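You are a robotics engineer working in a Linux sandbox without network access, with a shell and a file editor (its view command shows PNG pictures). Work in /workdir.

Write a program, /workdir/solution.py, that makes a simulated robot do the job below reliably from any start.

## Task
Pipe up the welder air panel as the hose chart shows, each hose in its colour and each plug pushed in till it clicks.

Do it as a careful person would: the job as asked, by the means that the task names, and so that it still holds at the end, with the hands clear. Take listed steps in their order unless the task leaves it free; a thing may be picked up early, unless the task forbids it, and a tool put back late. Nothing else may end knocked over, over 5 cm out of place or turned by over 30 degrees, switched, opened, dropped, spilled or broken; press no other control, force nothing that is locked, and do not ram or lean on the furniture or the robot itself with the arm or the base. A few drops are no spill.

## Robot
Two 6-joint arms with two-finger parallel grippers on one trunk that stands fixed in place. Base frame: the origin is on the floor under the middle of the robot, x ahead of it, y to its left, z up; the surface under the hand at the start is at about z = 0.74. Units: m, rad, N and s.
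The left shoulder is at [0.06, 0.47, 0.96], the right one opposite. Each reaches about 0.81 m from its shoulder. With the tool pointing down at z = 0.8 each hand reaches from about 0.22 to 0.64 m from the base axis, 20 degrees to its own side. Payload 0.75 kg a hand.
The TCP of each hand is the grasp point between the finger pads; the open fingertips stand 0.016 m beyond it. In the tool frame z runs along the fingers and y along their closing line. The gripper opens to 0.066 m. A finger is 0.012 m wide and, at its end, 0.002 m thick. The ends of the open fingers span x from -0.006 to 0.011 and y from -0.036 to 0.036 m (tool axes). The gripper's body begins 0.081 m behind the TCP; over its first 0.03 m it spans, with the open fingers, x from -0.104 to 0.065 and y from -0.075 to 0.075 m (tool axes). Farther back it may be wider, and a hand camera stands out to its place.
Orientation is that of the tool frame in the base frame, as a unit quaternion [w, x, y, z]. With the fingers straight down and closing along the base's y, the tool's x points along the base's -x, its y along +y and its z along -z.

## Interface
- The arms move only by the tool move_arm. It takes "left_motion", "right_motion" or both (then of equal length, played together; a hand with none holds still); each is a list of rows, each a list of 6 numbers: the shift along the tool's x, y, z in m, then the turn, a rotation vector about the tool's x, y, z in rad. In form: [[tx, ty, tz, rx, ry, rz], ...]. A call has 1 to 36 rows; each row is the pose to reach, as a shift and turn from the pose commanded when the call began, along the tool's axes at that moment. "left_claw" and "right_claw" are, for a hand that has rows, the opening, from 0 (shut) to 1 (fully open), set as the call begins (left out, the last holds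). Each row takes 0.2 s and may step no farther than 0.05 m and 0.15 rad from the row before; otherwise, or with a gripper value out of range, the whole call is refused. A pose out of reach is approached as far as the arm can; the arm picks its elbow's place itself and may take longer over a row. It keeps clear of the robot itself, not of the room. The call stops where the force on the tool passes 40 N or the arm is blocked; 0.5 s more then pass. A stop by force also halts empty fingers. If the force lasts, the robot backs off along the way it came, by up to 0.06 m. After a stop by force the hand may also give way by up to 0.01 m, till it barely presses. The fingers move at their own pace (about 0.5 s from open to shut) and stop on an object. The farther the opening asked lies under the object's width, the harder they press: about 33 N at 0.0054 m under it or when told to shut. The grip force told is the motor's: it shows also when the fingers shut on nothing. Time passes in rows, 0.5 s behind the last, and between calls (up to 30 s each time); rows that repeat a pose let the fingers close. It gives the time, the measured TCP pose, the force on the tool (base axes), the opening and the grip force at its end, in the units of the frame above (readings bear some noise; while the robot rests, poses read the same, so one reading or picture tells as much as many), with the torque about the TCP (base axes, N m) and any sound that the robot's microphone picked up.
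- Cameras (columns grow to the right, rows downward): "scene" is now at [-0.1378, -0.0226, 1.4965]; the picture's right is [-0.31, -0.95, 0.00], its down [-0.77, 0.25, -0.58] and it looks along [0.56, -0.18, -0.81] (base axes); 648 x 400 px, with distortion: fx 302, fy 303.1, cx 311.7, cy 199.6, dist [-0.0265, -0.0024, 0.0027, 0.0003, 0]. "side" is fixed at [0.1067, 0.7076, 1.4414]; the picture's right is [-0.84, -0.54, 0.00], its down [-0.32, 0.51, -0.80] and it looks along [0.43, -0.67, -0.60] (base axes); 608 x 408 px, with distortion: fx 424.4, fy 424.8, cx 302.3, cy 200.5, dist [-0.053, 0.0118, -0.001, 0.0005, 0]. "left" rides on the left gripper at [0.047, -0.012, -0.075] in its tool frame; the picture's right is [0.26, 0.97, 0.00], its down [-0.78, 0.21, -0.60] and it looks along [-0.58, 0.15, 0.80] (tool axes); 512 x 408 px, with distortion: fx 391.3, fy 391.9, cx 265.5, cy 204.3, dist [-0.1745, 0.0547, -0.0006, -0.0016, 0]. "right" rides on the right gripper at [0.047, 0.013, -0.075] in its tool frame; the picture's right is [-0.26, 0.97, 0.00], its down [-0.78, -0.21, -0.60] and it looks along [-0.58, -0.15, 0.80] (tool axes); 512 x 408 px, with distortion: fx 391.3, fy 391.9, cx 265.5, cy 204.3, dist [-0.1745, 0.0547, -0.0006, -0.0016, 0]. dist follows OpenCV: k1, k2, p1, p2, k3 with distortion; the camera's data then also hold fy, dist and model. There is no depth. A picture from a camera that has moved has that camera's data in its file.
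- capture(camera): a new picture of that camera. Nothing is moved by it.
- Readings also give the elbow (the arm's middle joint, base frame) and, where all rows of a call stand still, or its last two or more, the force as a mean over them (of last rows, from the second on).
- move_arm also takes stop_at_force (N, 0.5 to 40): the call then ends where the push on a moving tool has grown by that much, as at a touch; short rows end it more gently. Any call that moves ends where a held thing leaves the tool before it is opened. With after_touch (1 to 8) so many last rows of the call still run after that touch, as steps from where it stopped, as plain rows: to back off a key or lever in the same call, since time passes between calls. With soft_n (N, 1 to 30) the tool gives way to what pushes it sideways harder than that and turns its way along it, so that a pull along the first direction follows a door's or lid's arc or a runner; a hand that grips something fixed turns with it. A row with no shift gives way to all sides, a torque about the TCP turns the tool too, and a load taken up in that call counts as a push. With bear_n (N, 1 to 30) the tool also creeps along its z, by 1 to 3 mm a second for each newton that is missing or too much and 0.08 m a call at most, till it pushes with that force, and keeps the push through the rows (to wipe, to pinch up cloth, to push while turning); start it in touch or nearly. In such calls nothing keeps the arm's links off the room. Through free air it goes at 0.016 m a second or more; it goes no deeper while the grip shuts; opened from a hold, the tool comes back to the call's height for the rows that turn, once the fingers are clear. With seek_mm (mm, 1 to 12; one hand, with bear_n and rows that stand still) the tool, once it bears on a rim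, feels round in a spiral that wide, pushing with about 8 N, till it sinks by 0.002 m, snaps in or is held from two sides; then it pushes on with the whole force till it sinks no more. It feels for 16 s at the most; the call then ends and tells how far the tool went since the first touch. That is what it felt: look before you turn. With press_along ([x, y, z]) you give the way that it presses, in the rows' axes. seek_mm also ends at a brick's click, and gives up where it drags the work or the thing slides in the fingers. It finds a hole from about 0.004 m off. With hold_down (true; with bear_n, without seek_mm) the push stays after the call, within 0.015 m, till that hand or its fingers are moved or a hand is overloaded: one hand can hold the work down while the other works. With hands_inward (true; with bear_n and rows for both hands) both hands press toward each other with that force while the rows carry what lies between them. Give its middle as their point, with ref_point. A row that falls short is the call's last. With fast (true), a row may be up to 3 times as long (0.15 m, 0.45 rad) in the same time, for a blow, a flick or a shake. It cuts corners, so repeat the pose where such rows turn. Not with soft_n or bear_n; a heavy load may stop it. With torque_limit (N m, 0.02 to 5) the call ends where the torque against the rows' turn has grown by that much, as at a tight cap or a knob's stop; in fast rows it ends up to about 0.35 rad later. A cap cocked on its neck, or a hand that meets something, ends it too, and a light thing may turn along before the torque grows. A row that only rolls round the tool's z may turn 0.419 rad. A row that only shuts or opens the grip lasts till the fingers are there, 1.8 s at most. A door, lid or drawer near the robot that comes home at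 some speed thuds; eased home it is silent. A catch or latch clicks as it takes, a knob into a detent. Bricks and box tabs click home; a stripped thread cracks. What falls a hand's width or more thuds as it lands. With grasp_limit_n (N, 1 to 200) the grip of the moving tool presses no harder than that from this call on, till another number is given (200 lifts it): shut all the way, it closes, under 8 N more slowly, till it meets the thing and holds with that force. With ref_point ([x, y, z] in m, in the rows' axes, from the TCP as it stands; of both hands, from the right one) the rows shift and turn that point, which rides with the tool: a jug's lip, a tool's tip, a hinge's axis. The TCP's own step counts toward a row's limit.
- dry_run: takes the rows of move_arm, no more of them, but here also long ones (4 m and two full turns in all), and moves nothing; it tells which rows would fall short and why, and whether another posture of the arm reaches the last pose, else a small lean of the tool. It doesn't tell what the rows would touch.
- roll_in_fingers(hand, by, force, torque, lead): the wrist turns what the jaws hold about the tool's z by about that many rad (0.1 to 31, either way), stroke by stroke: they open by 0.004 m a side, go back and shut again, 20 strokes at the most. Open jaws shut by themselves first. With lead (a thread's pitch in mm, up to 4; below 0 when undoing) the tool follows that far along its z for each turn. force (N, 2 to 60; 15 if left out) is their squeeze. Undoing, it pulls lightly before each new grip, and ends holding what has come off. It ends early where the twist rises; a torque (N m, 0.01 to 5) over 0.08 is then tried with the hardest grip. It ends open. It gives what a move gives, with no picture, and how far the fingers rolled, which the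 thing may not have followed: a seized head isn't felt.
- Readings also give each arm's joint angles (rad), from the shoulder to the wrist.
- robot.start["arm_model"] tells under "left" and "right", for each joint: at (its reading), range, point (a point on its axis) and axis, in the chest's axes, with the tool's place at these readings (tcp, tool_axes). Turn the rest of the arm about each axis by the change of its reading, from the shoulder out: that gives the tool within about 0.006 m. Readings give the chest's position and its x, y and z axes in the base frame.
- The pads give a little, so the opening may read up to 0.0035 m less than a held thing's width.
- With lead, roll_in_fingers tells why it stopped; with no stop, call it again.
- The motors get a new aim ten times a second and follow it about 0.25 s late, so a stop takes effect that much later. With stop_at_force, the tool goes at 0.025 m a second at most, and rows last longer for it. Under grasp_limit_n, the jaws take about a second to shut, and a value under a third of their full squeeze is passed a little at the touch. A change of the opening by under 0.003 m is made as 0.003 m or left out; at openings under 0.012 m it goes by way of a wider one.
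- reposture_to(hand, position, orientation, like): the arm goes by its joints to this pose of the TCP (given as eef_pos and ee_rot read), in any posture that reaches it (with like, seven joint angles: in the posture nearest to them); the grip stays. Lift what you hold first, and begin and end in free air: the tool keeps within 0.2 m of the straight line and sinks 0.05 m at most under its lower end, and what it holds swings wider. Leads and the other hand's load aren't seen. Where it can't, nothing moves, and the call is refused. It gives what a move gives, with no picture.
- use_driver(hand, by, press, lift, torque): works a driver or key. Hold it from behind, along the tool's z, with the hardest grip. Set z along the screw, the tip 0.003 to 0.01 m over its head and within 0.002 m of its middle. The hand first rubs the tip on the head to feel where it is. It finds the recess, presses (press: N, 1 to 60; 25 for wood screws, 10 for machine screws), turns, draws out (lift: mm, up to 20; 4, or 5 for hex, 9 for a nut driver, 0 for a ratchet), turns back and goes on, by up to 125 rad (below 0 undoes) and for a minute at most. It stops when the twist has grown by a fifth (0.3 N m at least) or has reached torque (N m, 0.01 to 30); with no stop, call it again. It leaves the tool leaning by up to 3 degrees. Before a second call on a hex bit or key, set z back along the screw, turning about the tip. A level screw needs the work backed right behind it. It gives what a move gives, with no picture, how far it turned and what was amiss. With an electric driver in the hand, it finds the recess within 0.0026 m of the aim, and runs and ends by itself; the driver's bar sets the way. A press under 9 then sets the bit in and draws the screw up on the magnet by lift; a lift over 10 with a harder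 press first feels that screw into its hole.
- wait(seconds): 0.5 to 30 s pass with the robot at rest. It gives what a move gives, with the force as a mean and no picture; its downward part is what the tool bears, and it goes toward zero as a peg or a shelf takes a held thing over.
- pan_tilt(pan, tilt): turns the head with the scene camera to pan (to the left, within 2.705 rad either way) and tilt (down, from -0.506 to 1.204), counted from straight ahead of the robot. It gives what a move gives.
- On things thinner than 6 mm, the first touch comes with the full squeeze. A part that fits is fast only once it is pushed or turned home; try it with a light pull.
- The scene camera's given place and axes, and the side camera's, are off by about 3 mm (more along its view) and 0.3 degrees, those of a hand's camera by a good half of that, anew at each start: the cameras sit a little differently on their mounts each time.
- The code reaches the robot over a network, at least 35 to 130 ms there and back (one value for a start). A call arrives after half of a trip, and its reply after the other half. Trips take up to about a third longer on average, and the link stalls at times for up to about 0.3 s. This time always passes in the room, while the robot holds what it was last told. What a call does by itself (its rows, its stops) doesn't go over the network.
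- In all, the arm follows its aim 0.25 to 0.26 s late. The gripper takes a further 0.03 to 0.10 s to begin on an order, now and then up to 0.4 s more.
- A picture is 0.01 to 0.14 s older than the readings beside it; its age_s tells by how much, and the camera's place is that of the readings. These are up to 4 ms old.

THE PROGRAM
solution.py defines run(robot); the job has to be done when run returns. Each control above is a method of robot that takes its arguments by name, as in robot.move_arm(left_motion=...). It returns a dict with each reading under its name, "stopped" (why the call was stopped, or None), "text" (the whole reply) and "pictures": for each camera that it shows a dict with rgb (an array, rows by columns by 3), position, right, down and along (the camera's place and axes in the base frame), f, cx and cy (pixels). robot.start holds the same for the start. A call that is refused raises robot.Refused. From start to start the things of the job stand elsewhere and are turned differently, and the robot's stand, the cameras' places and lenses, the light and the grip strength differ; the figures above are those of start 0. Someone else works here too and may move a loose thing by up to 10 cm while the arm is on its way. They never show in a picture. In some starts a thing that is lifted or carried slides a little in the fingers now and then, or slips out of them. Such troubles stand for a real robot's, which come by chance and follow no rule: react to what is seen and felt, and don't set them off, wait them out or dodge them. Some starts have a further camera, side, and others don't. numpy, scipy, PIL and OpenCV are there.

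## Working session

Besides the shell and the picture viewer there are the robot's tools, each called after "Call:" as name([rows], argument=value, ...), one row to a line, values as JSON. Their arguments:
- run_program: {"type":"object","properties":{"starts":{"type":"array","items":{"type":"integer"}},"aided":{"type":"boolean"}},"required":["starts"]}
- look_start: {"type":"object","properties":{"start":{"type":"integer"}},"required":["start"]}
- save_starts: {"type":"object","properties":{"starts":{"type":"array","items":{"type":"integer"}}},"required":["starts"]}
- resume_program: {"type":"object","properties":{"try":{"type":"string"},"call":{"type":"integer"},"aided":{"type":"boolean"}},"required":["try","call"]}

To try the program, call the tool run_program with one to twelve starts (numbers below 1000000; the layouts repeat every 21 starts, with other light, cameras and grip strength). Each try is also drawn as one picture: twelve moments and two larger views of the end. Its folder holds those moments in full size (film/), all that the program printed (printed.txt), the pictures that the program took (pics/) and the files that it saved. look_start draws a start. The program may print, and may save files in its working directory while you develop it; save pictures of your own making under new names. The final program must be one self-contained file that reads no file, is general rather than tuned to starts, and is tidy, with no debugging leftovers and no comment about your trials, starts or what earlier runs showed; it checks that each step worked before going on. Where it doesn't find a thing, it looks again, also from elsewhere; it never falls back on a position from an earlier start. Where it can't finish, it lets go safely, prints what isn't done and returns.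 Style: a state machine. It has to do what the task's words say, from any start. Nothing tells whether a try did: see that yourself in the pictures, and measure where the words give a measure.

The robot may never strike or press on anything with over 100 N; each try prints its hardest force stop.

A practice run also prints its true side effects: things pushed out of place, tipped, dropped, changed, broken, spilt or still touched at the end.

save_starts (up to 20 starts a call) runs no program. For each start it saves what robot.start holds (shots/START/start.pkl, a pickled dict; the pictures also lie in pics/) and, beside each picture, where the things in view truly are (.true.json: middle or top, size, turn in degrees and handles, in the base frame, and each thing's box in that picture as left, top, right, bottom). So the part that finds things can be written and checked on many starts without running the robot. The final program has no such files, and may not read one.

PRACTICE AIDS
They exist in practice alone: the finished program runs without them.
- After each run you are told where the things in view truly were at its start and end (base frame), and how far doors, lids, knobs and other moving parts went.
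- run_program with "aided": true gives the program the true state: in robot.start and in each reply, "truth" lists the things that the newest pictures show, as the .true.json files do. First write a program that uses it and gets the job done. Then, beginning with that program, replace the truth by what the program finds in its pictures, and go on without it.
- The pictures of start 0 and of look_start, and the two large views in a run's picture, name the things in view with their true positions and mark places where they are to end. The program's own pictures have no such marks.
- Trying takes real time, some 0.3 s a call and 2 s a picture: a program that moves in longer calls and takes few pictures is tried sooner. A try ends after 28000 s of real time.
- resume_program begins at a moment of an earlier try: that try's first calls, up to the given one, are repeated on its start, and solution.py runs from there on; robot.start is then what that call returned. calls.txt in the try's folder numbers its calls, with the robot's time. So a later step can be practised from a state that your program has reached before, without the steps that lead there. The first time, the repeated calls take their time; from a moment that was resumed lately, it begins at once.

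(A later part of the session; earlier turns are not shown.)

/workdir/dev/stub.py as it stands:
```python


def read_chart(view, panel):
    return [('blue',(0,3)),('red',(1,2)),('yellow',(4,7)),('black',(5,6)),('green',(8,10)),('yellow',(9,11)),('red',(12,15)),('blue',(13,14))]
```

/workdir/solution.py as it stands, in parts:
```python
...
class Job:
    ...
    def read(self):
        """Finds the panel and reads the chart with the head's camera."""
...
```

Call:
run_program(starts=[116,119,121])

```text
start 116: the program ran to its end; ended at 413 s after 316 calls; force stops 5, the hardest at 43 N; side effects: none; picture: runs/027_start116/film.png
truly, at the start (base frame, m): blue air hose middle [0.286, 0.197, 0.744]; blue hose plug middle [0.378, 0.264, 0.748], turned -66.0 degrees; blue hose plug middle [0.397, 0.22, 0.748], turned -66.0 degrees; red air hose middle [0.299, 0.345, 0.744]; red hose plug middle [0.41, 0.367, 0.748], turned -91.0 degrees; red hose plug middle [0.409, 0.319, 0.748], turned -91.0 degrees; yellow air hose middle [0.398, 0.202, 0.752]; yellow hose plug middle [0.503, 0.162, 0.748], turned -123.0 degrees; yellow hose plug middle [0.476, 0.122, 0.748], turned -123.0 degrees; black air hose middle [0.316, -0.028, 0.744]; black hose plug middle [0.431, -0.021, 0.748], turned -98.0 degrees; black hose plug middle [0.421, -0.068, 0.748], turned -98.0 degrees; green air hose middle [0.285, 0.049, 0.744]; green hose plug middle [0.394, 0.078, 0.748], turned -87.0 degrees; green hose plug middle [0.398, 0.03, 0.748], turned -89.0 degrees; yellow air hose middle [0.359, -0.28, 0.744]
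truly, at the end (base frame, m): blue air hose middle [0.303, 0.455, 0.744]; blue hose plug middle [0.412, 0.478, 0.748], turned -88.0 degrees; blue hose plug middle [0.414, 0.459, 0.748], turned -77.0 degrees; red air hose middle [0.299, 0.345, 0.744]; red hose plug middle [0.41, 0.367, 0.748], turned -91.0 degrees; red hose plug middle [0.409, 0.319, 0.748], turned -91.0 degrees; yellow air hose middle [0.309, 0.273, 0.744]; yellow hose plug middle [0.419, 0.259, 0.749], turned -107.0 degrees; yellow hose plug middle [0.411, 0.24, 0.748], turned -98.0 degrees; black air hose middle [0.429, 0.09, 0.773]; black hose plug middle [0.539, 0.117, 0.79], turned -90.0 degrees; black hose plug middle [0.539, 0.063, 0.79], turned -90.0 degrees; green air hose middle [0.304, -0.133, 0.744]; green hose plug middle [0.416, -0.135, 0.748], turned -101.0 degrees; green hose plug middle [0.412, -0.152, 0.748], turned -89.0 degrees; yellow air hose middle [0.359, -0.28, 0.744]
NOT seated 2 setbacks 7 clock 413 real 505

start 119: the program ran to its end; ended at 358 s after 257 calls; force stops 1, the hardest at 40 N; side effects: none; picture: runs/027_start119/film.png
truly, at the start (base frame, m): blue air hose middle [0.335, 0.166, 0.744]; blue hose plug middle [0.449, 0.18, 0.748], turned -94.0 degrees; blue hose plug middle [0.443, 0.133, 0.748], turned -95.0 degrees; red air hose middle [0.365, 0.256, 0.744]; red hose plug middle [0.456, 0.322, 0.748], turned -67.0 degrees; red hose plug middle [0.477, 0.278, 0.748], turned -66.0 degrees; yellow air hose middle [0.3, 0.079, 0.747]; yellow hose plug middle [0.415, 0.061, 0.748], turned -110.0 degrees; yellow hose plug middle [0.389, 0.012, 0.748], turned -114.0 degrees; black air hose middle [0.288, -0.146, 0.747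]; black hose plug middle [0.399, -0.126, 0.748], turned -92.0 degrees; black hose plug middle [0.398, -0.174, 0.748], turned -94.0 degrees; green air hose middle [0.382, 0.024, 0.744]; green hose plug middle [0.494, 0.042, 0.748], turned -94.0 degrees; green hose plug middle [0.492, -0.006, 0.748], turned -93.0 degrees; yellow air hose middle [0.386, -0.382, 0.744]
truly, at the end (base frame, m): blue air hose middle [0.302, 0.394, 0.744]; blue hose plug middle [0.412, 0.415, 0.748], turned -89.0 degrees; blue hose plug middle [0.413, 0.394, 0.748], turned -79.0 degrees; red air hose middle [0.43, 0.181, 0.772]; red hose plug middle [0.539, 0.209, 0.789], turned -91.0 degrees; red hose plug middle [0.539, 0.155, 0.79], turned -90.0 degrees; yellow air hose middle [0.278, 0.054, 0.744]; yellow hose plug middle [0.389, 0.044, 0.748], turned -107.0 degrees; yellow hose plug middle [0.384, 0.023, 0.748], turned -95.0 degrees; black air hose middle [0.296, -0.137, 0.744]; black hose plug middle [0.404, -0.117, 0.748], turned -92.0 degrees; black hose plug middle [0.409, -0.146, 0.748], turned -84.0 degrees; green air hose middle [0.297, -0.223, 0.744]; green hose plug middle [0.407, -0.187, 0.748], turned -85.0 degrees; green hose plug middle [0.409, -0.248, 0.748], turned -89.0 degrees; yellow air hose middle [0.393, -0.391, 0.744]
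NOT seated 2 setbacks 6 clock 358 real 443

start 121: the program ran to its end; ended at 414 s after 289 calls; force stops 1, the hardest at 40 N; side effects: none; picture: runs/027_start121/film.png
truly, at the start (base frame, m): blue air hose middle [0.322, 0.262, 0.744]; blue hose plug middle [0.421, 0.314, 0.748], turned -71.0 degrees; blue hose plug middle [0.437, 0.269, 0.748], turned -71.0 degrees; red air hose middle [0.335, 0.497, 0.744]; red hose plug middle [0.445, 0.469, 0.748], turned -117.0 degrees; red hose plug middle [0.423, 0.426, 0.748], turned -117.0 degrees; yellow air hose middle [0.256, 0.207, 0.747]; yellow hose plug middle [0.36, 0.239, 0.75], turned 113.0 degrees; yellow hose plug middle [0.362, 0.214, 0.748], turned 88.0 degrees; black air hose middle [0.289, 0.01, 0.744]; black hose plug middle [0.402, 0.021, 0.748], turned -97.0 degrees; black hose plug middle [0.397, -0.027, 0.748], turned -97.0 degrees; green air hose middle [0.324, 0.095, 0.744]; green hose plug middle [0.431, 0.132, 0.748], turned -82.0 degrees; green hose plug middle [0.437, 0.085, 0.748], turned -84.0 degrees; yellow air hose middle [0.26, -0.209, 0.744]
truly, at the end (base frame, m): blue air hose middle [0.251, 0.105, 0.744]; blue hose plug middle [0.358, 0.131, 0.748], turned -84.0 degrees; blue hose plug middle [0.365, 0.109, 0.748], turned -74.0 degrees; red air hose middle [0.379, 0.332, 0.775]; red hose plug middle [0.489, 0.359, 0.791], turned -90.0 degrees; red hose plug middle [0.488, 0.305, 0.79], turned -90.0 degrees; yellow air hose middle [0.25, -0.024, 0.747]; yellow hose plug middle [0.358, -0.05, 0.748], turned 87.0 degrees; yellow hose plug middle [0.359, -0.032, 0.748], turned 75.0 degrees; black air hose middle [0.292, 0.021, 0.744];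 black hose plug middle [0.405, 0.014, 0.748], turned -105.0 degrees; black hose plug middle [0.396, -0.025, 0.748], turned -103.0 degrees; green air hose middle [0.252, -0.131, 0.744]; green hose plug middle [0.362, -0.133, 0.748], turned -102.0 degrees; green hose plug middle [0.361, -0.155, 0.748], turned -92.0 degrees; yellow air hose middle [0.26, -0.209, 0.744]
NOT seated 2 setbacks 8 clock 414 real 497
```

```bash
cd /workdir; ls; cat build.sh; diff -r src src_026 && echo same; wc -l src/*.py
```

```text
build.sh
dev
pics
runs
shots
solution.py
src
src_008
src_010
src_012
src_016
src_017
src_018
src_020
src_022
src_026
start0
#!/bin/bash
# usage: build.sh LIMIT [extra files]   (dev build)   |   build.sh final
cd /workdir
if [ "$1" = final ]; then cat src/[a-z]_*.py > solution.py; exit; fi
L=$1; shift
python - "$L" "$@" <<'P'
import sys,glob
s=''.join(open(f).read() for f in sorted(glob.glob('src/[a-z]_*.py')))
if 'def read_chart' not in s: s+=open('dev/stub.py').read()
s+=open('dev/tail.py').read().replace('LIMIT_PLACEHOLDER',sys.argv[1]).replace('EXTRA_PLACEHOLDER',''.join(open(f).read() for f in sys.argv[2:]))
open('solution.py','w').write(s); compile(s,'s','exec')
P
same
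   242 src/a_base.py
   103 src/b_panel.py
   341 src/b_plug.py
    57 src/b_sheet.py
   318 src/c_arm.py
   528 src/d_plan.py
   569 src/e_job.py
  2158 total
```

```bash
cd /workdir; ./build.sh final; python -c "compile(open('solution.py').read(),'s','exec')"; cat src/a_base.py src/b_panel.py
```

```text
"""Pipes up the welder air panel as its hose chart shows.

The head camera finds the panel and reads the chart. The hand cameras find the plugs, and the
blue rings of the ports serve to calibrate each arm's joint readings while it works.
"""
import contextlib
import copy
import enum
import functools
import itertools
import typing

import cv2
import numpy as np
from scipy import ndimage
from scipy.linalg import block_diag
from scipy.optimize import linear_sum_assignment
from scipy.spatial.distance import cdist
from scipy.spatial.transform import Rotation

MM = 0.001
AHEAD, LEFT, UP = np.eye(3)
HANDS = ("left", "right")
COLOURS = ("red", "blue", "yellow", "green", "black")

# The bench and the panel's make: ports per block from left to right, and their spacing.
TABLE_Z = 0.74
BLOCKS = (2, 3, 1, 4, 1, 3, 2)
PORT_PITCH, BLOCK_PITCH, PORT_HEIGHT = 42 * MM, 54 * MM, 50 * MM
RING_RADIUS, RING_INSIDE = 10.5 * MM, 6.05 * MM
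# How high and deep the panel is, and how far it and the bench reach to each side of its middle.
PANEL_TOP, PANEL_DEPTH, PANEL_END, BENCH_END = 0.14, 0.08, 0.4, 0.7

# A plug, along its axis from the seam between the coloured sleeve and the steel barrel.
PLUG_RADIUS = 8 * MM
BOOT_END, SLEEVE_END, BARREL_END, TIP = -26 * MM, -18 * MM, 12 * MM, 28 * MM
REST_Z, SEATED_DEPTH = TABLE_Z + PLUG_RADIUS, TIP - BARREL_END

# A hose's length from seam to seam, its radius, and the step in which it is traced.
HOSE_LENGTH, HOSE_RADIUS, HOSE_STEP = 0.4, 3 * MM, 6 * MM

# The hull of one finger in tool axes, with y counted outward from its pad.
FINGER = MM * np.array([[7, 0, 17], [7, 1.5, 17], [-3, 0, 16.5], [-22, 5, -50], [-22, 30, -50],
                        [20, 30, -50], [15, 3, -50]])
FULL_OPENING = 66 * MM

# How many setbacks it takes until a plug is given up, and how many seconds until the whole job is.
PATIENCE, TIME_ALLOWED = 22, 3600


class Trouble(Exception):
    """A step did not work out."""


# ---------------------------------------------------------------- geometry

def unit(v):
    return v / np.maximum(np.linalg.norm(v, axis=-1, keepdims=True), 1e-12)


def turn(vector):
    return cv2.Rodrigues(np.array(vector, float))[0]


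def turn_vector(matrix):
    return Rotation.from_matrix(matrix).as_rotvec()


def pose(rotation=np.eye(3), position=(0, 0, 0)):
    result = np.eye(4)
    result[:3, :3], result[:3, 3] = rotation, position
    return result


def place(frame, points):
    return np.asarray(points, float) @ frame[:3, :3].T + frame[:3, 3]


def shifted(frame, shift):
    return pose(frame[:3, :3], frame[:3, 3] + shift)


def between(first, second, share):
    spin = turn_vector(first[:3, :3].T @ second[:3, :3])
    return pose(first[:3, :3] @ turn(spin * share), first[:3, 3] + share * (second - first)[:3, 3])


def heading(yaw, pitch=0.0):
    yaw, pitch = np.broadcast_arrays(yaw, pitch)
    return np.stack([np.cos(yaw) * np.cos(pitch), np.sin(yaw) * np.cos(pitch), np.sin(pitch)], -1)


def upright(axis):
    """The axes (forward, left, up) of a thing that points along axis."""
    left = unit(np.cross(UP, axis))
    return np.column_stack([axis, left, np.cross(axis, left)])


def sample(image, pixels):
    """Bilinear samples of an image at pixels of any shape (..., 2)."""
    flat = pixels.reshape(-1, 2).astype(np.float32)
    count = len(flat)
    grid = np.resize(flat, (count // 512 + 1, 512, 2))
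    values = cv2.remap(image, grid, None, cv2.INTER_LINEAR, borderMode=cv2.BORDER_REPLICATE)
    return values.reshape((-1,) + image.shape[2:])[:count].reshape(pixels.shape[:-1] + image.shape[2:])


class Plug:
    """Where a plug is: its seam and the way that it points."""

    def __init__(self, colour, seam, axis, score=0.0):
        self.colour, self.seam, self.axis, self.score = colour, np.array(seam), unit(np.array(axis)), score

    def at(self, along):
        return self.seam + along * self.axis

    def axes(self):
        """Its axes (forward, left, up), with left as near to y as can be."""
        up = unit(np.cross(self.axis, [0, 1, 0]))
        return np.column_stack([self.axis, np.cross(up, self.axis), up])

    def moved(self, frame):
        return Plug(self.colour, place(frame, self.seam), frame[:3, :3] @ self.axis, self.score)

    def hulls(self):
        """Corners of three convex bodies that make it up: the nipple, the body and the boot."""
        angles = np.arange(8) * np.pi / 4
        circle = np.column_stack([np.cos(angles), np.sin(angles)]) @ upright(self.axis)[:, 1:].T
        parts = ((BARREL_END, TIP, 3.5 * MM), (SLEEVE_END, BARREL_END, 8.5 * MM), (-45 * MM, SLEEVE_END, 5 * MM))
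        return [np.vstack([self.at(first) + radius * circle, self.at(last) + radius * circle])
                for first, last, radius in parts]


class Panel:
    """The row of ports; its frame has x into the ports, y to the left and z up."""

    STEPS = [step for size in BLOCKS for step in [BLOCK_PITCH] + [PORT_PITCH] * (size - 1)]
    SIDEWAYS = np.cumsum(STEPS).mean() - np.cumsum(STEPS)

    def __init__(self, x, y, yaw, z):
        self.frame = pose(turn(UP * yaw), (x, y, z))
        self.inward, self.left = self.frame[:3, 0], self.frame[:3, 1]
        self.middle = self.frame[:3, 3]
        self.ports = self.middle + self.SIDEWAYS[:, None] * self.left

    def local(self, points):
        return (points - self.middle) @ self.frame[:3, :3]

    def depth(self, plug, port):
        """How deep the plug's tip is in this port; below 0 if it is anywhere else."""
        depth, *beside = self.local(plug.at(TIP)) - self.local(self.ports[port])
        return depth if np.hypot(*beside) < 5 * MM else -np.inf

    def seated(self, colour, port):
        """The plug as it sits when it is home in this port."""
        return Plug(colour, self.ports[port] - BARREL_END * self.inward, self.inward)


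# ---------------------------------------------------------------- pictures

class View:
    """A picture, its camera, and per colour a map of how much each pixel has it."""

    def __init__(self, picture):
        self.rgb = np.asarray(picture["rgb"], np.float32) / 255
        self.smooth = cv2.GaussianBlur(self.rgb, (0, 0), 0.6)
        axes = np.column_stack([picture["right"], picture["down"], picture["along"]])
        self.frame = pose(Rotation.from_matrix(axes).as_matrix(), picture["position"])
        self.focal = np.array([picture["f"], picture.get("fy", picture["f"])], float)
        self.centre = np.array([picture["cx"], picture["cy"]], float)
        self.lens = np.array(picture.get("dist", np.zeros(5)), float)
        self.size = np.array(self.rgb.shape[1::-1])
        self.open = np.ones(self.rgb.shape[:2], np.float32)
        self.open[[0, 1, -2, -1]] = self.open[:, [0, 1, -2, -1]] = 0
        self.maps = {}

    @property
    def eye(self):
        return self.frame[:3, 3]

    def distort(self, x, y):
        k1, k2, p1, p2, k3 = self.lens
        r2 = np.minimum(x * x + y * y, 2.0)
        scale = 1 + r2 * (k1 + r2 * (k2 + r2 * k3))
        return (x * scale + 2 * p1 * x * y + p2 * (r2 + 2 * x * x),
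                y * scale + p1 * (r2 + 2 * y * y) + 2 * p2 * x * y)

    def project(self, points, frame=None):
        frame = self.frame if frame is None else frame
        seen = (points - frame[:3, 3]) @ frame[:3, :3]
        depth = np.maximum(seen[..., 2], 1e-3)
        x, y = np.clip(seen[..., 0] / depth, -3, 3), np.clip(seen[..., 1] / depth, -3, 3)
        return np.stack(self.distort(x, y), -1) * self.focal + self.centre

    def rays(self, pixels):
        wanted = (np.asarray(pixels, float) - self.centre) / self.focal
        ideal = wanted.copy()
        for _ in range(8):
            ideal += wanted - np.stack(self.distort(ideal[..., 0], ideal[..., 1]), -1)
        return unit(np.concatenate([ideal, np.ones_like(ideal[..., :1])], -1)) @ self.frame[:3, :3].T

    def on_plane(self, pixels, point, normal):
        rays = self.rays(pixels)
        return self.eye + rays * (((point - self.eye) @ normal) / (rays @ normal))[..., None]

    def visible(self, pixels):
        return sample(self.open, pixels) > 0.99

    def hide(self, points, margin):
        """Blanks out the convex body with these corners, grown by margin pixels."""
        pairs = np.array(list(itertools.combinations(points, 2)))
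        edges = pairs[:, :1] + np.linspace(0, 1, 9)[:, None] * (pairs[:, 1:] - pairs[:, :1])
        hull = cv2.convexHull(self.project(edges.reshape(-1, 3)).astype(np.int32))
        cv2.fillConvexPoly(self.open, hull, 0)
        cv2.polylines(self.open, [hull], True, 0, 2 * margin + 1)

    def colour(self, name):
        """From 0 to 1, how surely each pixel has this hose colour."""
        if name not in self.maps:
            self.maps[name] = np.clip(self.blackness() if name == "black" else self.tint(name), 0, 1).astype(np.float32)
        return self.maps[name]

    def tint(self, name):
        red, green, blue = np.moveaxis(self.smooth, -1, 0)
        lead, low, high = {"red": (red - np.maximum(green, blue), 0.22, 0.52),
                           "blue": (blue - np.maximum(red, green), 0.12, 0.38),
                           "green": (green - np.maximum(red, blue), 0.08, 0.32),
                           "yellow": (np.minimum(red, green) - blue, 0.22, 0.43)}[name]
        return (lead / (self.smooth.max(-1) + 0.03) - low) / (high - low)

    def blackness(self):
        """Dark and grey, unlike a shadow, which has the bench's hue; thin highlights are smoothed over."""
        level = self.smooth.mean(-1)
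        hue = self.smooth / (level[..., None] + 0.03)
        hue -= hue.mean(-1, keepdims=True)
        grey = np.median(hue[level < np.percentile(level, 12)], axis=0)
        tinge = np.linalg.norm(cv2.GaussianBlur(hue, (0, 0), 1.0) - grey, axis=-1)
        width = 1 + 2 * int(1.5 * MM * self.focal[0] / max(self.eye[2] - TABLE_Z, 0.1))
        level = cv2.morphologyEx(level, cv2.MORPH_OPEN, cv2.getStructuringElement(cv2.MORPH_ELLIPSE, (width, width)))
        return (1 - level / np.percentile(level, 88) - 2 * np.maximum(tinge - 0.03, 0)) / 0.9


# ---------------------------------------------------------------- the panel

def find_panel(view):
    """The panel's (x, y, yaw, z) from its row of blue rings in a head picture, or None."""
    blue = (view.rgb[..., 2] - view.rgb[..., :2].mean(2)) / (view.rgb.mean(2) + 0.1)
    xs, ys = np.arange(0.3, 0.85, 2 * MM), np.arange(-0.7, 0.7, 2 * MM)
    z = TABLE_Z + PORT_HEIGHT
    plane = np.stack(np.broadcast_arrays(xs[:, None], ys[None], z), -1)
    flat = sample(np.minimum(blue, 0.5), view.project(plane))
    spots = ndimage.gaussian_filter(flat, 3) - ndimage.gaussian_filter(flat, 8)

    def rings(x, y, yaw):
        x, y, yaw = (np.asarray(value)[..., None] for value in (x, y, yaw))
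        cells = np.stack([y + np.cos(yaw) * Panel.SIDEWAYS - ys[0], x - np.sin(yaw) * Panel.SIDEWAYS - xs[0]], -1)
        return sample(spots, cells / (2 * MM))

    best, spans = np.array([0.56, 0.0, 0.0]), np.array([0.16, 0.24, 0.3])
    for counts, cap in (((55, 81, 41), 0.04), ((9, 9, 9), 0.2), ((9, 9, 9), 0.2)):
        grid = np.meshgrid(*[middle + span * np.linspace(-1, 1, n) for middle, span, n in zip(best, spans, counts)])
        score = np.minimum(rings(*grid), cap).sum(-1)
        best = np.array([values.flat[score.argmax()] for values in grid])
        spans = 3 * spans / counts
    return np.append(best, z) if np.sum(rings(*best) > 0.02) >= 13 else None


def spot_rings(view, panel):
    """Blue rings on the panel's face, as (sideways, upward) from its middle."""
    across = panel.local(view.eye)[1] + np.arange(-0.3, 0.3, MM)
    rise = np.arange(-0.06, 0.06, MM)
    pixels = view.project(panel.middle + across[None, :, None] * panel.left + rise[:, None, None] * UP)
    seen = view.visible(pixels).astype(np.float32)
    blue = sample(view.colour("blue"), pixels) * seen
    radius = np.hypot(*np.mgrid[-16:17, -16:17])
    parts = [(radius > 6.5) & (radius < 9.5), radius < 4.5, (radius > 12) & (radius < 15)]
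    kernels = [part.astype(np.float32) / part.sum() for part in parts]
    band, hole, outside = (cv2.filter2D(blue, -1, kernel) / np.maximum(cv2.filter2D(seen, -1, kernel), least)
                           for kernel, least in zip(kernels, (0.6, 0.3, 0.4)))
    score = band - hole - 2 * outside
    rows, columns = np.nonzero((score == ndimage.maximum_filter(score, 21)) & (score > 0.45))
    return np.column_stack([across[columns], rise[rows]])


def measure_ring(view, panel, centre):
    """Fits circles to the outer and inner rim of the ring near centre.

    Gives the ring's middle as (column, row, log of its distance) with the covariance of that, or None.
    """
    angles = np.linspace(0, 2 * np.pi, 48, endpoint=False)
    around = np.column_stack([np.cos(angles), np.sin(angles)])
    face = panel.frame[:3, 1:3].T
    radii = np.arange(2, 15, 0.2) * MM
    pixels = view.project(centre + radii[None, :, None] * (around @ face)[:, None])
    rgb = sample(view.rgb, pixels)
    slope = ndimage.gaussian_filter1d(rgb[..., 2] - rgb[..., :2].mean(-1), 2, axis=1, order=1)
    share = sample(view.colour("blue"), pixels)
    spokes = np.arange(len(angles))
    points, wanted = [], []
    for radius, sign in ((RING_RADIUS, -1), (RING_INSIDE, 1)):
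        rise = sign * slope * (np.roll(share, -6 * sign, 1) > 0.4) * (np.roll(share, 6 * sign, 1) < 0.4)
        rim = (rise * (np.abs(radii - radius) < 3 * MM))[:, 4:-4].argmax(1) + 4
        near = np.maximum(rise[spokes[:, None], rim[:, None] + np.arange(-3, 4)], 0) ** 2
        found = (near[:, 3] > 0) & view.visible(pixels[spokes, rim])
        reach = radii[rim] + 0.2 * MM * (near @ np.arange(-3, 4)) / (near.sum(1) + 1e-12)
        points += list((around * reach[:, None])[found])
        wanted += [radius] * found.sum()
    if len(points) < 24:
        return None
    points, wanted = np.array(points), np.array(wanted)

    middles = np.mgrid[-12:13, -12:13].reshape(2, -1).T * 0.25 * MM
    misses = np.linalg.norm(points[None] - middles[:, None], axis=2) - wanted
    circle = np.append(middles[np.minimum(np.abs(misses), 0.6 * MM).sum(1).argmin()], RING_RADIUS)
    pixel = np.linalg.norm(centre - view.eye) / view.focal[0]
    for limit in (0.8 * MM, 0.5 * MM, 0.3 * MM):
        miss = np.linalg.norm(points - circle[:2], axis=1) - wanted * circle[2] / RING_RADIUS
        good = np.abs(miss) < limit + 0.5 * pixel
        if good.sum() < 24 or np.sum(good & (wanted == RING_RADIUS)) < 12:
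            return None
        slopes = np.column_stack([unit(points - circle[:2]), wanted / RING_RADIUS])[good]
        spread = np.linalg.inv(slopes.T @ slopes + np.diag([0, 0, 1.0]) + 1e-6 * np.eye(3))
        circle += spread @ (slopes.T @ miss[good] + [0, 0, RING_RADIUS - circle[2]])

    def reading(values):
        middle = centre + values[:2] @ face
        return np.append(view.project(middle), np.log(np.linalg.norm(middle - view.eye) * RING_RADIUS / values[2]))

    change = jacobian(reading, circle)
    floor = np.diag([0.4, 0.4, 0.01 + 0.3 * pixel / RING_RADIUS]) ** 2
    return reading(circle), change @ spread @ change.T * pixel ** 2 + floor


def port_empty(view, panel, port):
    """Whether a hand picture shows the whole ring of a port, so that no plug can stick in it."""
    around = heading(np.radians(np.arange(0, 360, 15)))[:, :2] @ [panel.left, UP]
    pixels = view.project(panel.ports[port] + (RING_RADIUS + RING_INSIDE) / 2 * around)
    return port in view.rings and view.visible(pixels).all() and sample(view.colour("blue"), pixels).min() > 0.4


def jacobian(function, values, step=1e-5):
    base = function(values)
    return np.column_stack([(function(values + step * axis) - base) / step for axis in np.eye(len(values))])
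```

```bash
cd /workdir; cat src/e_job.py | head -300
```

```text
# ---------------------------------------------------------------- the job

class State(enum.Enum):
    READ = enum.auto()
    SURVEY = enum.auto()
    CHOOSE = enum.auto()
    FIND = enum.auto()
    SEEK = enum.auto()
    PEER = enum.auto()
    PLAN = enum.auto()
    APPROACH = enum.auto()
    GRASP = enum.auto()
    CARRY = enum.auto()
    ALIGN = enum.auto()
    INSERT = enum.auto()
    PUSH = enum.auto()
    RELEASE = enum.auto()
    RECALL = enum.auto()
    UNPLUG = enum.auto()
    RELAY = enum.auto()
    DRAG = enum.auto()
    SET_DOWN = enum.auto()
    RECOVER = enum.auto()
    INSPECT = enum.auto()
    FINISH = enum.auto()
    DONE = enum.auto()


class Job:
    """The state machine: each state is a method that gives the next state."""

    MOST_TROUBLES = 150
    # Where the tip is aimed, as (left, up) from the hole's middle, after so many misses.
    AIMS = MM * np.array([[0, 0], [0, 0], [0, 1.2], [0, -1.2]])
    # The forces of the pushes on a plug's latch, with the first hold and with later ones, and of the pulls on it.
    PUSHES, PULLS = ((24, 32, 41, 50, 58), (32, 45, 58, 64)), (14, 22, 30, 38, 46, 54)
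    # Where a plug is sought, as (ahead, left) of where it was thought to be.
    SEARCH = ((0, 0), (-0.03, 0.05), (-0.03, -0.05), (-0.13, 0), (-0.11, 0.14), (-0.11, -0.14),
              (0.02, 0.16), (0.02, -0.16), (-0.06, 0.28), (-0.06, -0.28))

    def __init__(self, robot):
        self.robot = robot
        self.arms = [Arm(robot, hand) for hand in HANDS]
        self.calibration = self.arm = self.end = self.step = self.way = self.lead = self.haul = None
        self.ends, self.views, self.entered, self.roll, self.misses = [], [], set(), 0.0, 0
        self.chance = np.random.default_rng(0)

    def run(self):
        state, troubles = State.READ, 0
        while state is not State.DONE:
            try:
                state = getattr(self, state.name.lower())()
            except (Trouble, self.robot.Refused) as trouble:
                print(f"{state.name.lower()}, {self.end or 'panel'}: {trouble}")
                troubles += 1
                if state is State.FINISH:
                    state = State.DONE
                elif state is State.READ or troubles > self.MOST_TROUBLES:
                    state = State.FINISH
                else:
                    state = State.CHOOSE if state is State.RECOVER else State.RECOVER

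    # ---- what is known

    @property
    def panel(self):
        return self.calibration.panel

    @property
    def carried(self):
        return self.arm.held.moved(self.arm.tool)

    def seated_plugs(self):
        return [self.panel.seated(end.colour, end.port) for end in self.ends if end.seated]

    def obstacles(self):
        """The panel and the plugs that the hand has to keep clear of while it works on the present end."""
        rows = [panel_balls(self.panel)] + [plug_balls(plug, True) for plug in self.seated_plugs()]
        return np.vstack(rows + [plug_balls(end.plug, False) for end in self.ends
                                 if not (end.seated or end.lost or end is self.end)])

    def others(self):
        """One end of each hose but the present one."""
        return [end for end in self.ends if end.port < end.partner.port and self.end not in (end, end.partner)]

    def strands(self):
        """The hoses around the present plug, as obstacles: those from the ports, and loose ones of other colours."""
        plug, middle = self.end.plug, self.end.plug.at(-0.04)
        colours = {end.colour for end in self.others() if not (end.seated and end.partner.seated)
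                   and gaps(middle[None], [course(end.plug, end.partner.plug)])[0] < 0.15}
        rows = [hovering_balls(trace_hose(self.views, seated, 0.17)) for seated in self.seated_plugs()
                if abs((seated.seam - middle) @ self.panel.left) < 0.19]
        return np.vstack(rows + [balls(find_strands(self.views, self.panel, plug.seam, colours - {plug.colour}), 0.0, 0.2)])

    def strays(self):
        """Where the last picture shows the present hose to the panel's sides, well away from all others."""
        courses = [course(end.plug, end.partner.plug) for end in self.others()]
        spots = find_stray(self.views[-1], self.end.colour, self.panel) if self.views else np.empty((0, 4))
        return spots[cdist(spots[:, :2], np.vstack(courses)[:, :2]).min(1) > 0.06]

    def look(self):
        self.views = self.views[-5:] + [self.arm.look(self.seated_plugs())]
        return self.views[-1]

    def note(self, view, colours=COLOURS):
        """Matches the plugs in a picture to the ends that are not yet seated."""
        panel = self.panel
        for colour in colours:
            ends = []
            for end in (end for end in self.ends if end.colour == colour and not end.seated):
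                empty = port_empty(view, panel, end.port)
                plug = find_in_port(view, colour, panel, end.port) if end.port in self.entered and not empty else None
                if plug is not None:
                    end.see(plug)
                    end.tried, end.seated = True, end.clicked and panel.depth(plug, end.port) > SEATED_DEPTH - 1.8 * MM
                elif empty or not end.tried or end.looks > 2:
                    if empty:
                        end.tried, end.clicked, end.recalled, end.pushes = False, False, False, 0
                    ends.append(end)
            plugs = find_plugs(view, colour, panel, [end.plug for end in ends if end.fresh]) if ends else []
            if plugs:
                gains = np.array([[plug.score - 0.45 - np.sum((plug.seam - end.expected.seam) ** 2) / (0.6 if end.lost else 0.06)
                                   for end in ends] for plug in plugs]).clip(0)
                for row, column in zip(*linear_sum_assignment(gains, maximize=True)):
                    if gains[row, column] > 0:
                        ends[column].see(plugs[row])

    def pick(self, grasps):
        """Settles on the best of these grasps; after setbacks it shuns what was tried, and leaves more to chance."""
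        costs = [grasp.cost + (grasp.arm is not self.arm) + 7 * self.end.repeats(grasp) for grasp in grasps]
        self.way = grasps[np.argmin(costs + min(self.end.snags, 4) * self.chance.random(len(grasps)))]
        return self.way

    def tip_error(self):
        """Where the held plug's tip is from its port, as (inward, left, up)."""
        panel = self.panel
        return panel.local(self.carried.at(TIP)) - panel.local(panel.ports[self.end.port])

    def glide(self, depth):
        """Where the tip should be from its port at this depth.

        It comes in on a slope, from above and from the robot's middle, so that no joint has to turn back.
        """
        slope = 0.22 * max(-depth - 3 * MM, 0)
        return np.append(depth, self.AIMS[self.misses] + [-self.arm.side * slope, slope])

    def glide_pose(self, depth):
        tool = port_pose(self.panel, self.end.port, self.arm.held, 0, self.roll)
        return shifted(tool, self.panel.frame[:3, :3] @ self.glide(depth))

    def drawn_back(self):
        """The tool's pose with the held plug just off the bench and clear of the plugs in the ports."""
        tip = self.carried.at(TIP)
        back = max(self.panel.local(tip)[0] + 0.045, 0)
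        return shifted(self.arm.tool, max(REST_Z + 5 * MM - tip[2], 0) * UP - back * self.panel.inward)

    def check_hold(self):
        """Looks at the held plug and its port, and makes sure that the plug can be set in as it is held."""
        if abs(self.arm.gap - GRIP_GAP) > 2 * MM:
            raise Trouble("the plug has slipped from the fingers")
        self.look()
        held = self.arm.held
        along, _, rise = (held.at(GRIP_STATION) - GRIP) @ held.axes()
        pitch = np.arctan2(held.axis[2], -held.axis[0]) - self.way.tilt
        if held.score < 0.42 or rise < -4.5 * MM or abs(along) > 15 * MM or abs(pitch) > 0.35:
            raise Trouble("the plug sits badly in the fingers")

    # ---- moves

    def reach(self, goal, branch=1, opening=None):
        """Takes the empty hand to a pose high over the hoses; from beside the panel it first comes straight back."""
        if self.arm.astray:
            self.arm.jump(self.arm.joints)
        ahead = self.panel.local(self.arm.tool[:3, 3])[0]
        if ahead > 0:
            self.arm.move([shifted(self.arm.tool, -(ahead + 0.05) * self.panel.inward)])
        if self.arm.branch != branch:
            self.arm.jump(self.arm.solve(goal, branch))
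        self.arm.travel([goal], opening=opening)

    def use(self, arm):
        """Makes this the working arm, with the other one out of its way."""
        if self.arm not in (None, arm):
            self.reach(park_pose(self.arm))
        self.arm = arm

    def overlook(self, point, distance, arms, yaw=0.0):
        """Brings the camera of one of these arms over a point; tells whether one gets there."""
        options = [(*view_pose(arm, point, distance, yaw), arm) for arm in arms]
        cost, goal, arm = min(options, key=lambda option: option[0] + 3 * (option[2] is not self.arm))
        if cost < np.inf:
            self.use(arm)
            self.reach(goal, opening=FULL_OPENING)
        return cost < np.inf

    def glance(self, point):
        """Looks at a point of the bench for the present end, each time from another side."""
        end, point = self.end, np.append(np.clip(point[0], 0.33, self.panel.middle[0] - 0.03), point[1:])
        yaw = (0, 0.5, -0.5)[end.looks % 3] + self.chance.uniform(-0.2, 0.2) * bool(end.snags)
        end.looks += 1
        if self.overlook(point, 0.27, self.arms, yaw):
            self.note(self.look())

    def creep(self, depth):
        """Takes the held plug's tip a short step along its glide, making up for most of its error."""
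        error = self.tip_error()
        shift = self.panel.frame[:3, :3] @ (self.glide(depth) - error + 0.25 * (error - self.glide(error[0])))
        if self.arm.slide(shifted(self.arm.tool, shift), self.arm.lead)["stopped"]:
            raise Trouble("the plug was stopped on its way to the port")

    def press(self, origin, depth, force, pulse=False):
        """Aims the held plug this far along the port's axis from origin, and with this force beyond that."""
        arm, inward = self.arm, self.panel.inward
        arm.slide(shifted(origin, depth * inward), self.lead + arm.give(force * inward, arm.held.at(TIP)), pulse)
        if not arm.clicked and self.tip_error()[0] > SEATED_DEPTH + 7 * MM:
            raise Trouble("the plug gives way in the fingers")

    def mouth_pose(self):
        """The tool's pose, as it is turned now, with the held plug's tip in the port's mouth."""
        return shifted(self.arm.tool, self.panel.frame[:3, :3] @ (self.glide(0) - self.tip_error()))

    def let_go(self):
        """Opens the fingers, and draws the hand out along them and up. A plug that has clicked is seated."""
        arm, end = self.arm, self.end
        arm.grip(max(GRIP_OPENING - 3 * MM, arm.gap + 4 * MM))
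        if arm.clicked and arm.held is not None:
            end.seated, end.clicked, end.plug = True, True, self.panel.seated(end.colour, end.port)
        arm.held = None
        if arm.astray:
            arm.jump(arm.joints)
        clear = backed(arm.tool, np.clip((CARRY_Z - arm.tool[2, 3]) / -arm.tool[2, 2], 0.01, 0.08))
        arm.travel([clear, raised(arm, clear, max(0.88, clear[2, 3]), arm.branch)], step=0.022)

    # ---- states

    def read(self):
        """Finds the panel and reads the chart with the head's camera."""
        for arm in self.arms:
            arm.jump(arm.solve(park_pose(arm), 1))
        for pan, tilt in ((0.0, 0.78), (-0.1, 0.68), (0.1, 0.6), (0.0, 0.86)):
            self.robot.pan_tilt(pan=pan, tilt=tilt)
            view = View(self.robot.capture(camera="scene")["pictures"]["scene"])
            panel = find_panel(view)
            chart = None if panel is None else read_chart(view, Panel(*panel))
            if chart:
                break
        else:
            raise Trouble("the panel or its chart was not found")
        self.calibration = Calibration(panel)
        for arm in self.arms:
            arm.calibration = self.calibration
        for colour, ports in chart:
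            first, second = (End(colour, port, self.panel) for port in ports)
            first.partner, second.partner = second, first
            self.ends += [first, second]
        return State.SURVEY

    def survey(self):
        """Looks over the hoses and the ports with both hands."""
        for arm, sideways in itertools.product(self.arms[::-1], (0.36, 0.2, 0.05)):
            if self.overlook(place(self.panel.frame, (-0.12, arm.side * sideways, -PORT_HEIGHT)), 0.3, [arm]):
                self.note(self.look())
        self.views = []
        return State.CHOOSE

    def choose(self):
        """Picks the next end: that of a hose that is begun, else the first of the best plan."""
        ends = [end for end in self.ends if end.waiting]
        begun = [end for end in ends if end.tried or not end.partner.waiting]
        self.end = self.step = None
        if max(arm.clock for arm in self.arms) > TIME_ALLOWED:
            return State.FINISH
        if not ends:
            return State.INSPECT
        if begun:
            self.end = min(begun, key=lambda end: not end.tried)
        else:
            self.step = Planner(self.ends, self.panel, self.arms).next_step()
            self.end = end = self.step.end
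            if self.step.port == end.partner.port:
                end.port, end.partner.port = end.partner.port, end.port
        return State.PLAN if self.end.fresh and self.end.looks else State.FIND

    def find(self):
        """Looks for the plug where it is thought to be, then farther and farther around, until it is seen well."""
        end, spot = self.end, self.end.expected.at(-0.04)
        end.fresh = False
        for count, shift in enumerate(self.SEARCH):
            end.lost = end.lost or count > 2
            self.glance(spot + np.append(shift, 0))
            if end.seated or end.fresh and end.plug.score > 0.68 - 0.08 * count:
                return State.CHOOSE
            if not end.partner.seated and np.any(self.panel.local(self.strays()[:, :3])[:, 0] > 0.02):
                break
        return State.RECALL if end.partner.seated else State.SEEK

    def seek(self):
        """Looks to the panel's sides for a hose that has rolled there, and picks a way to fetch it."""
        end, panel, self.step = self.end, self.panel, None
        arms = self.arms if panel.local(end.expected.seam)[1] > 0 else self.arms[::-1]
```

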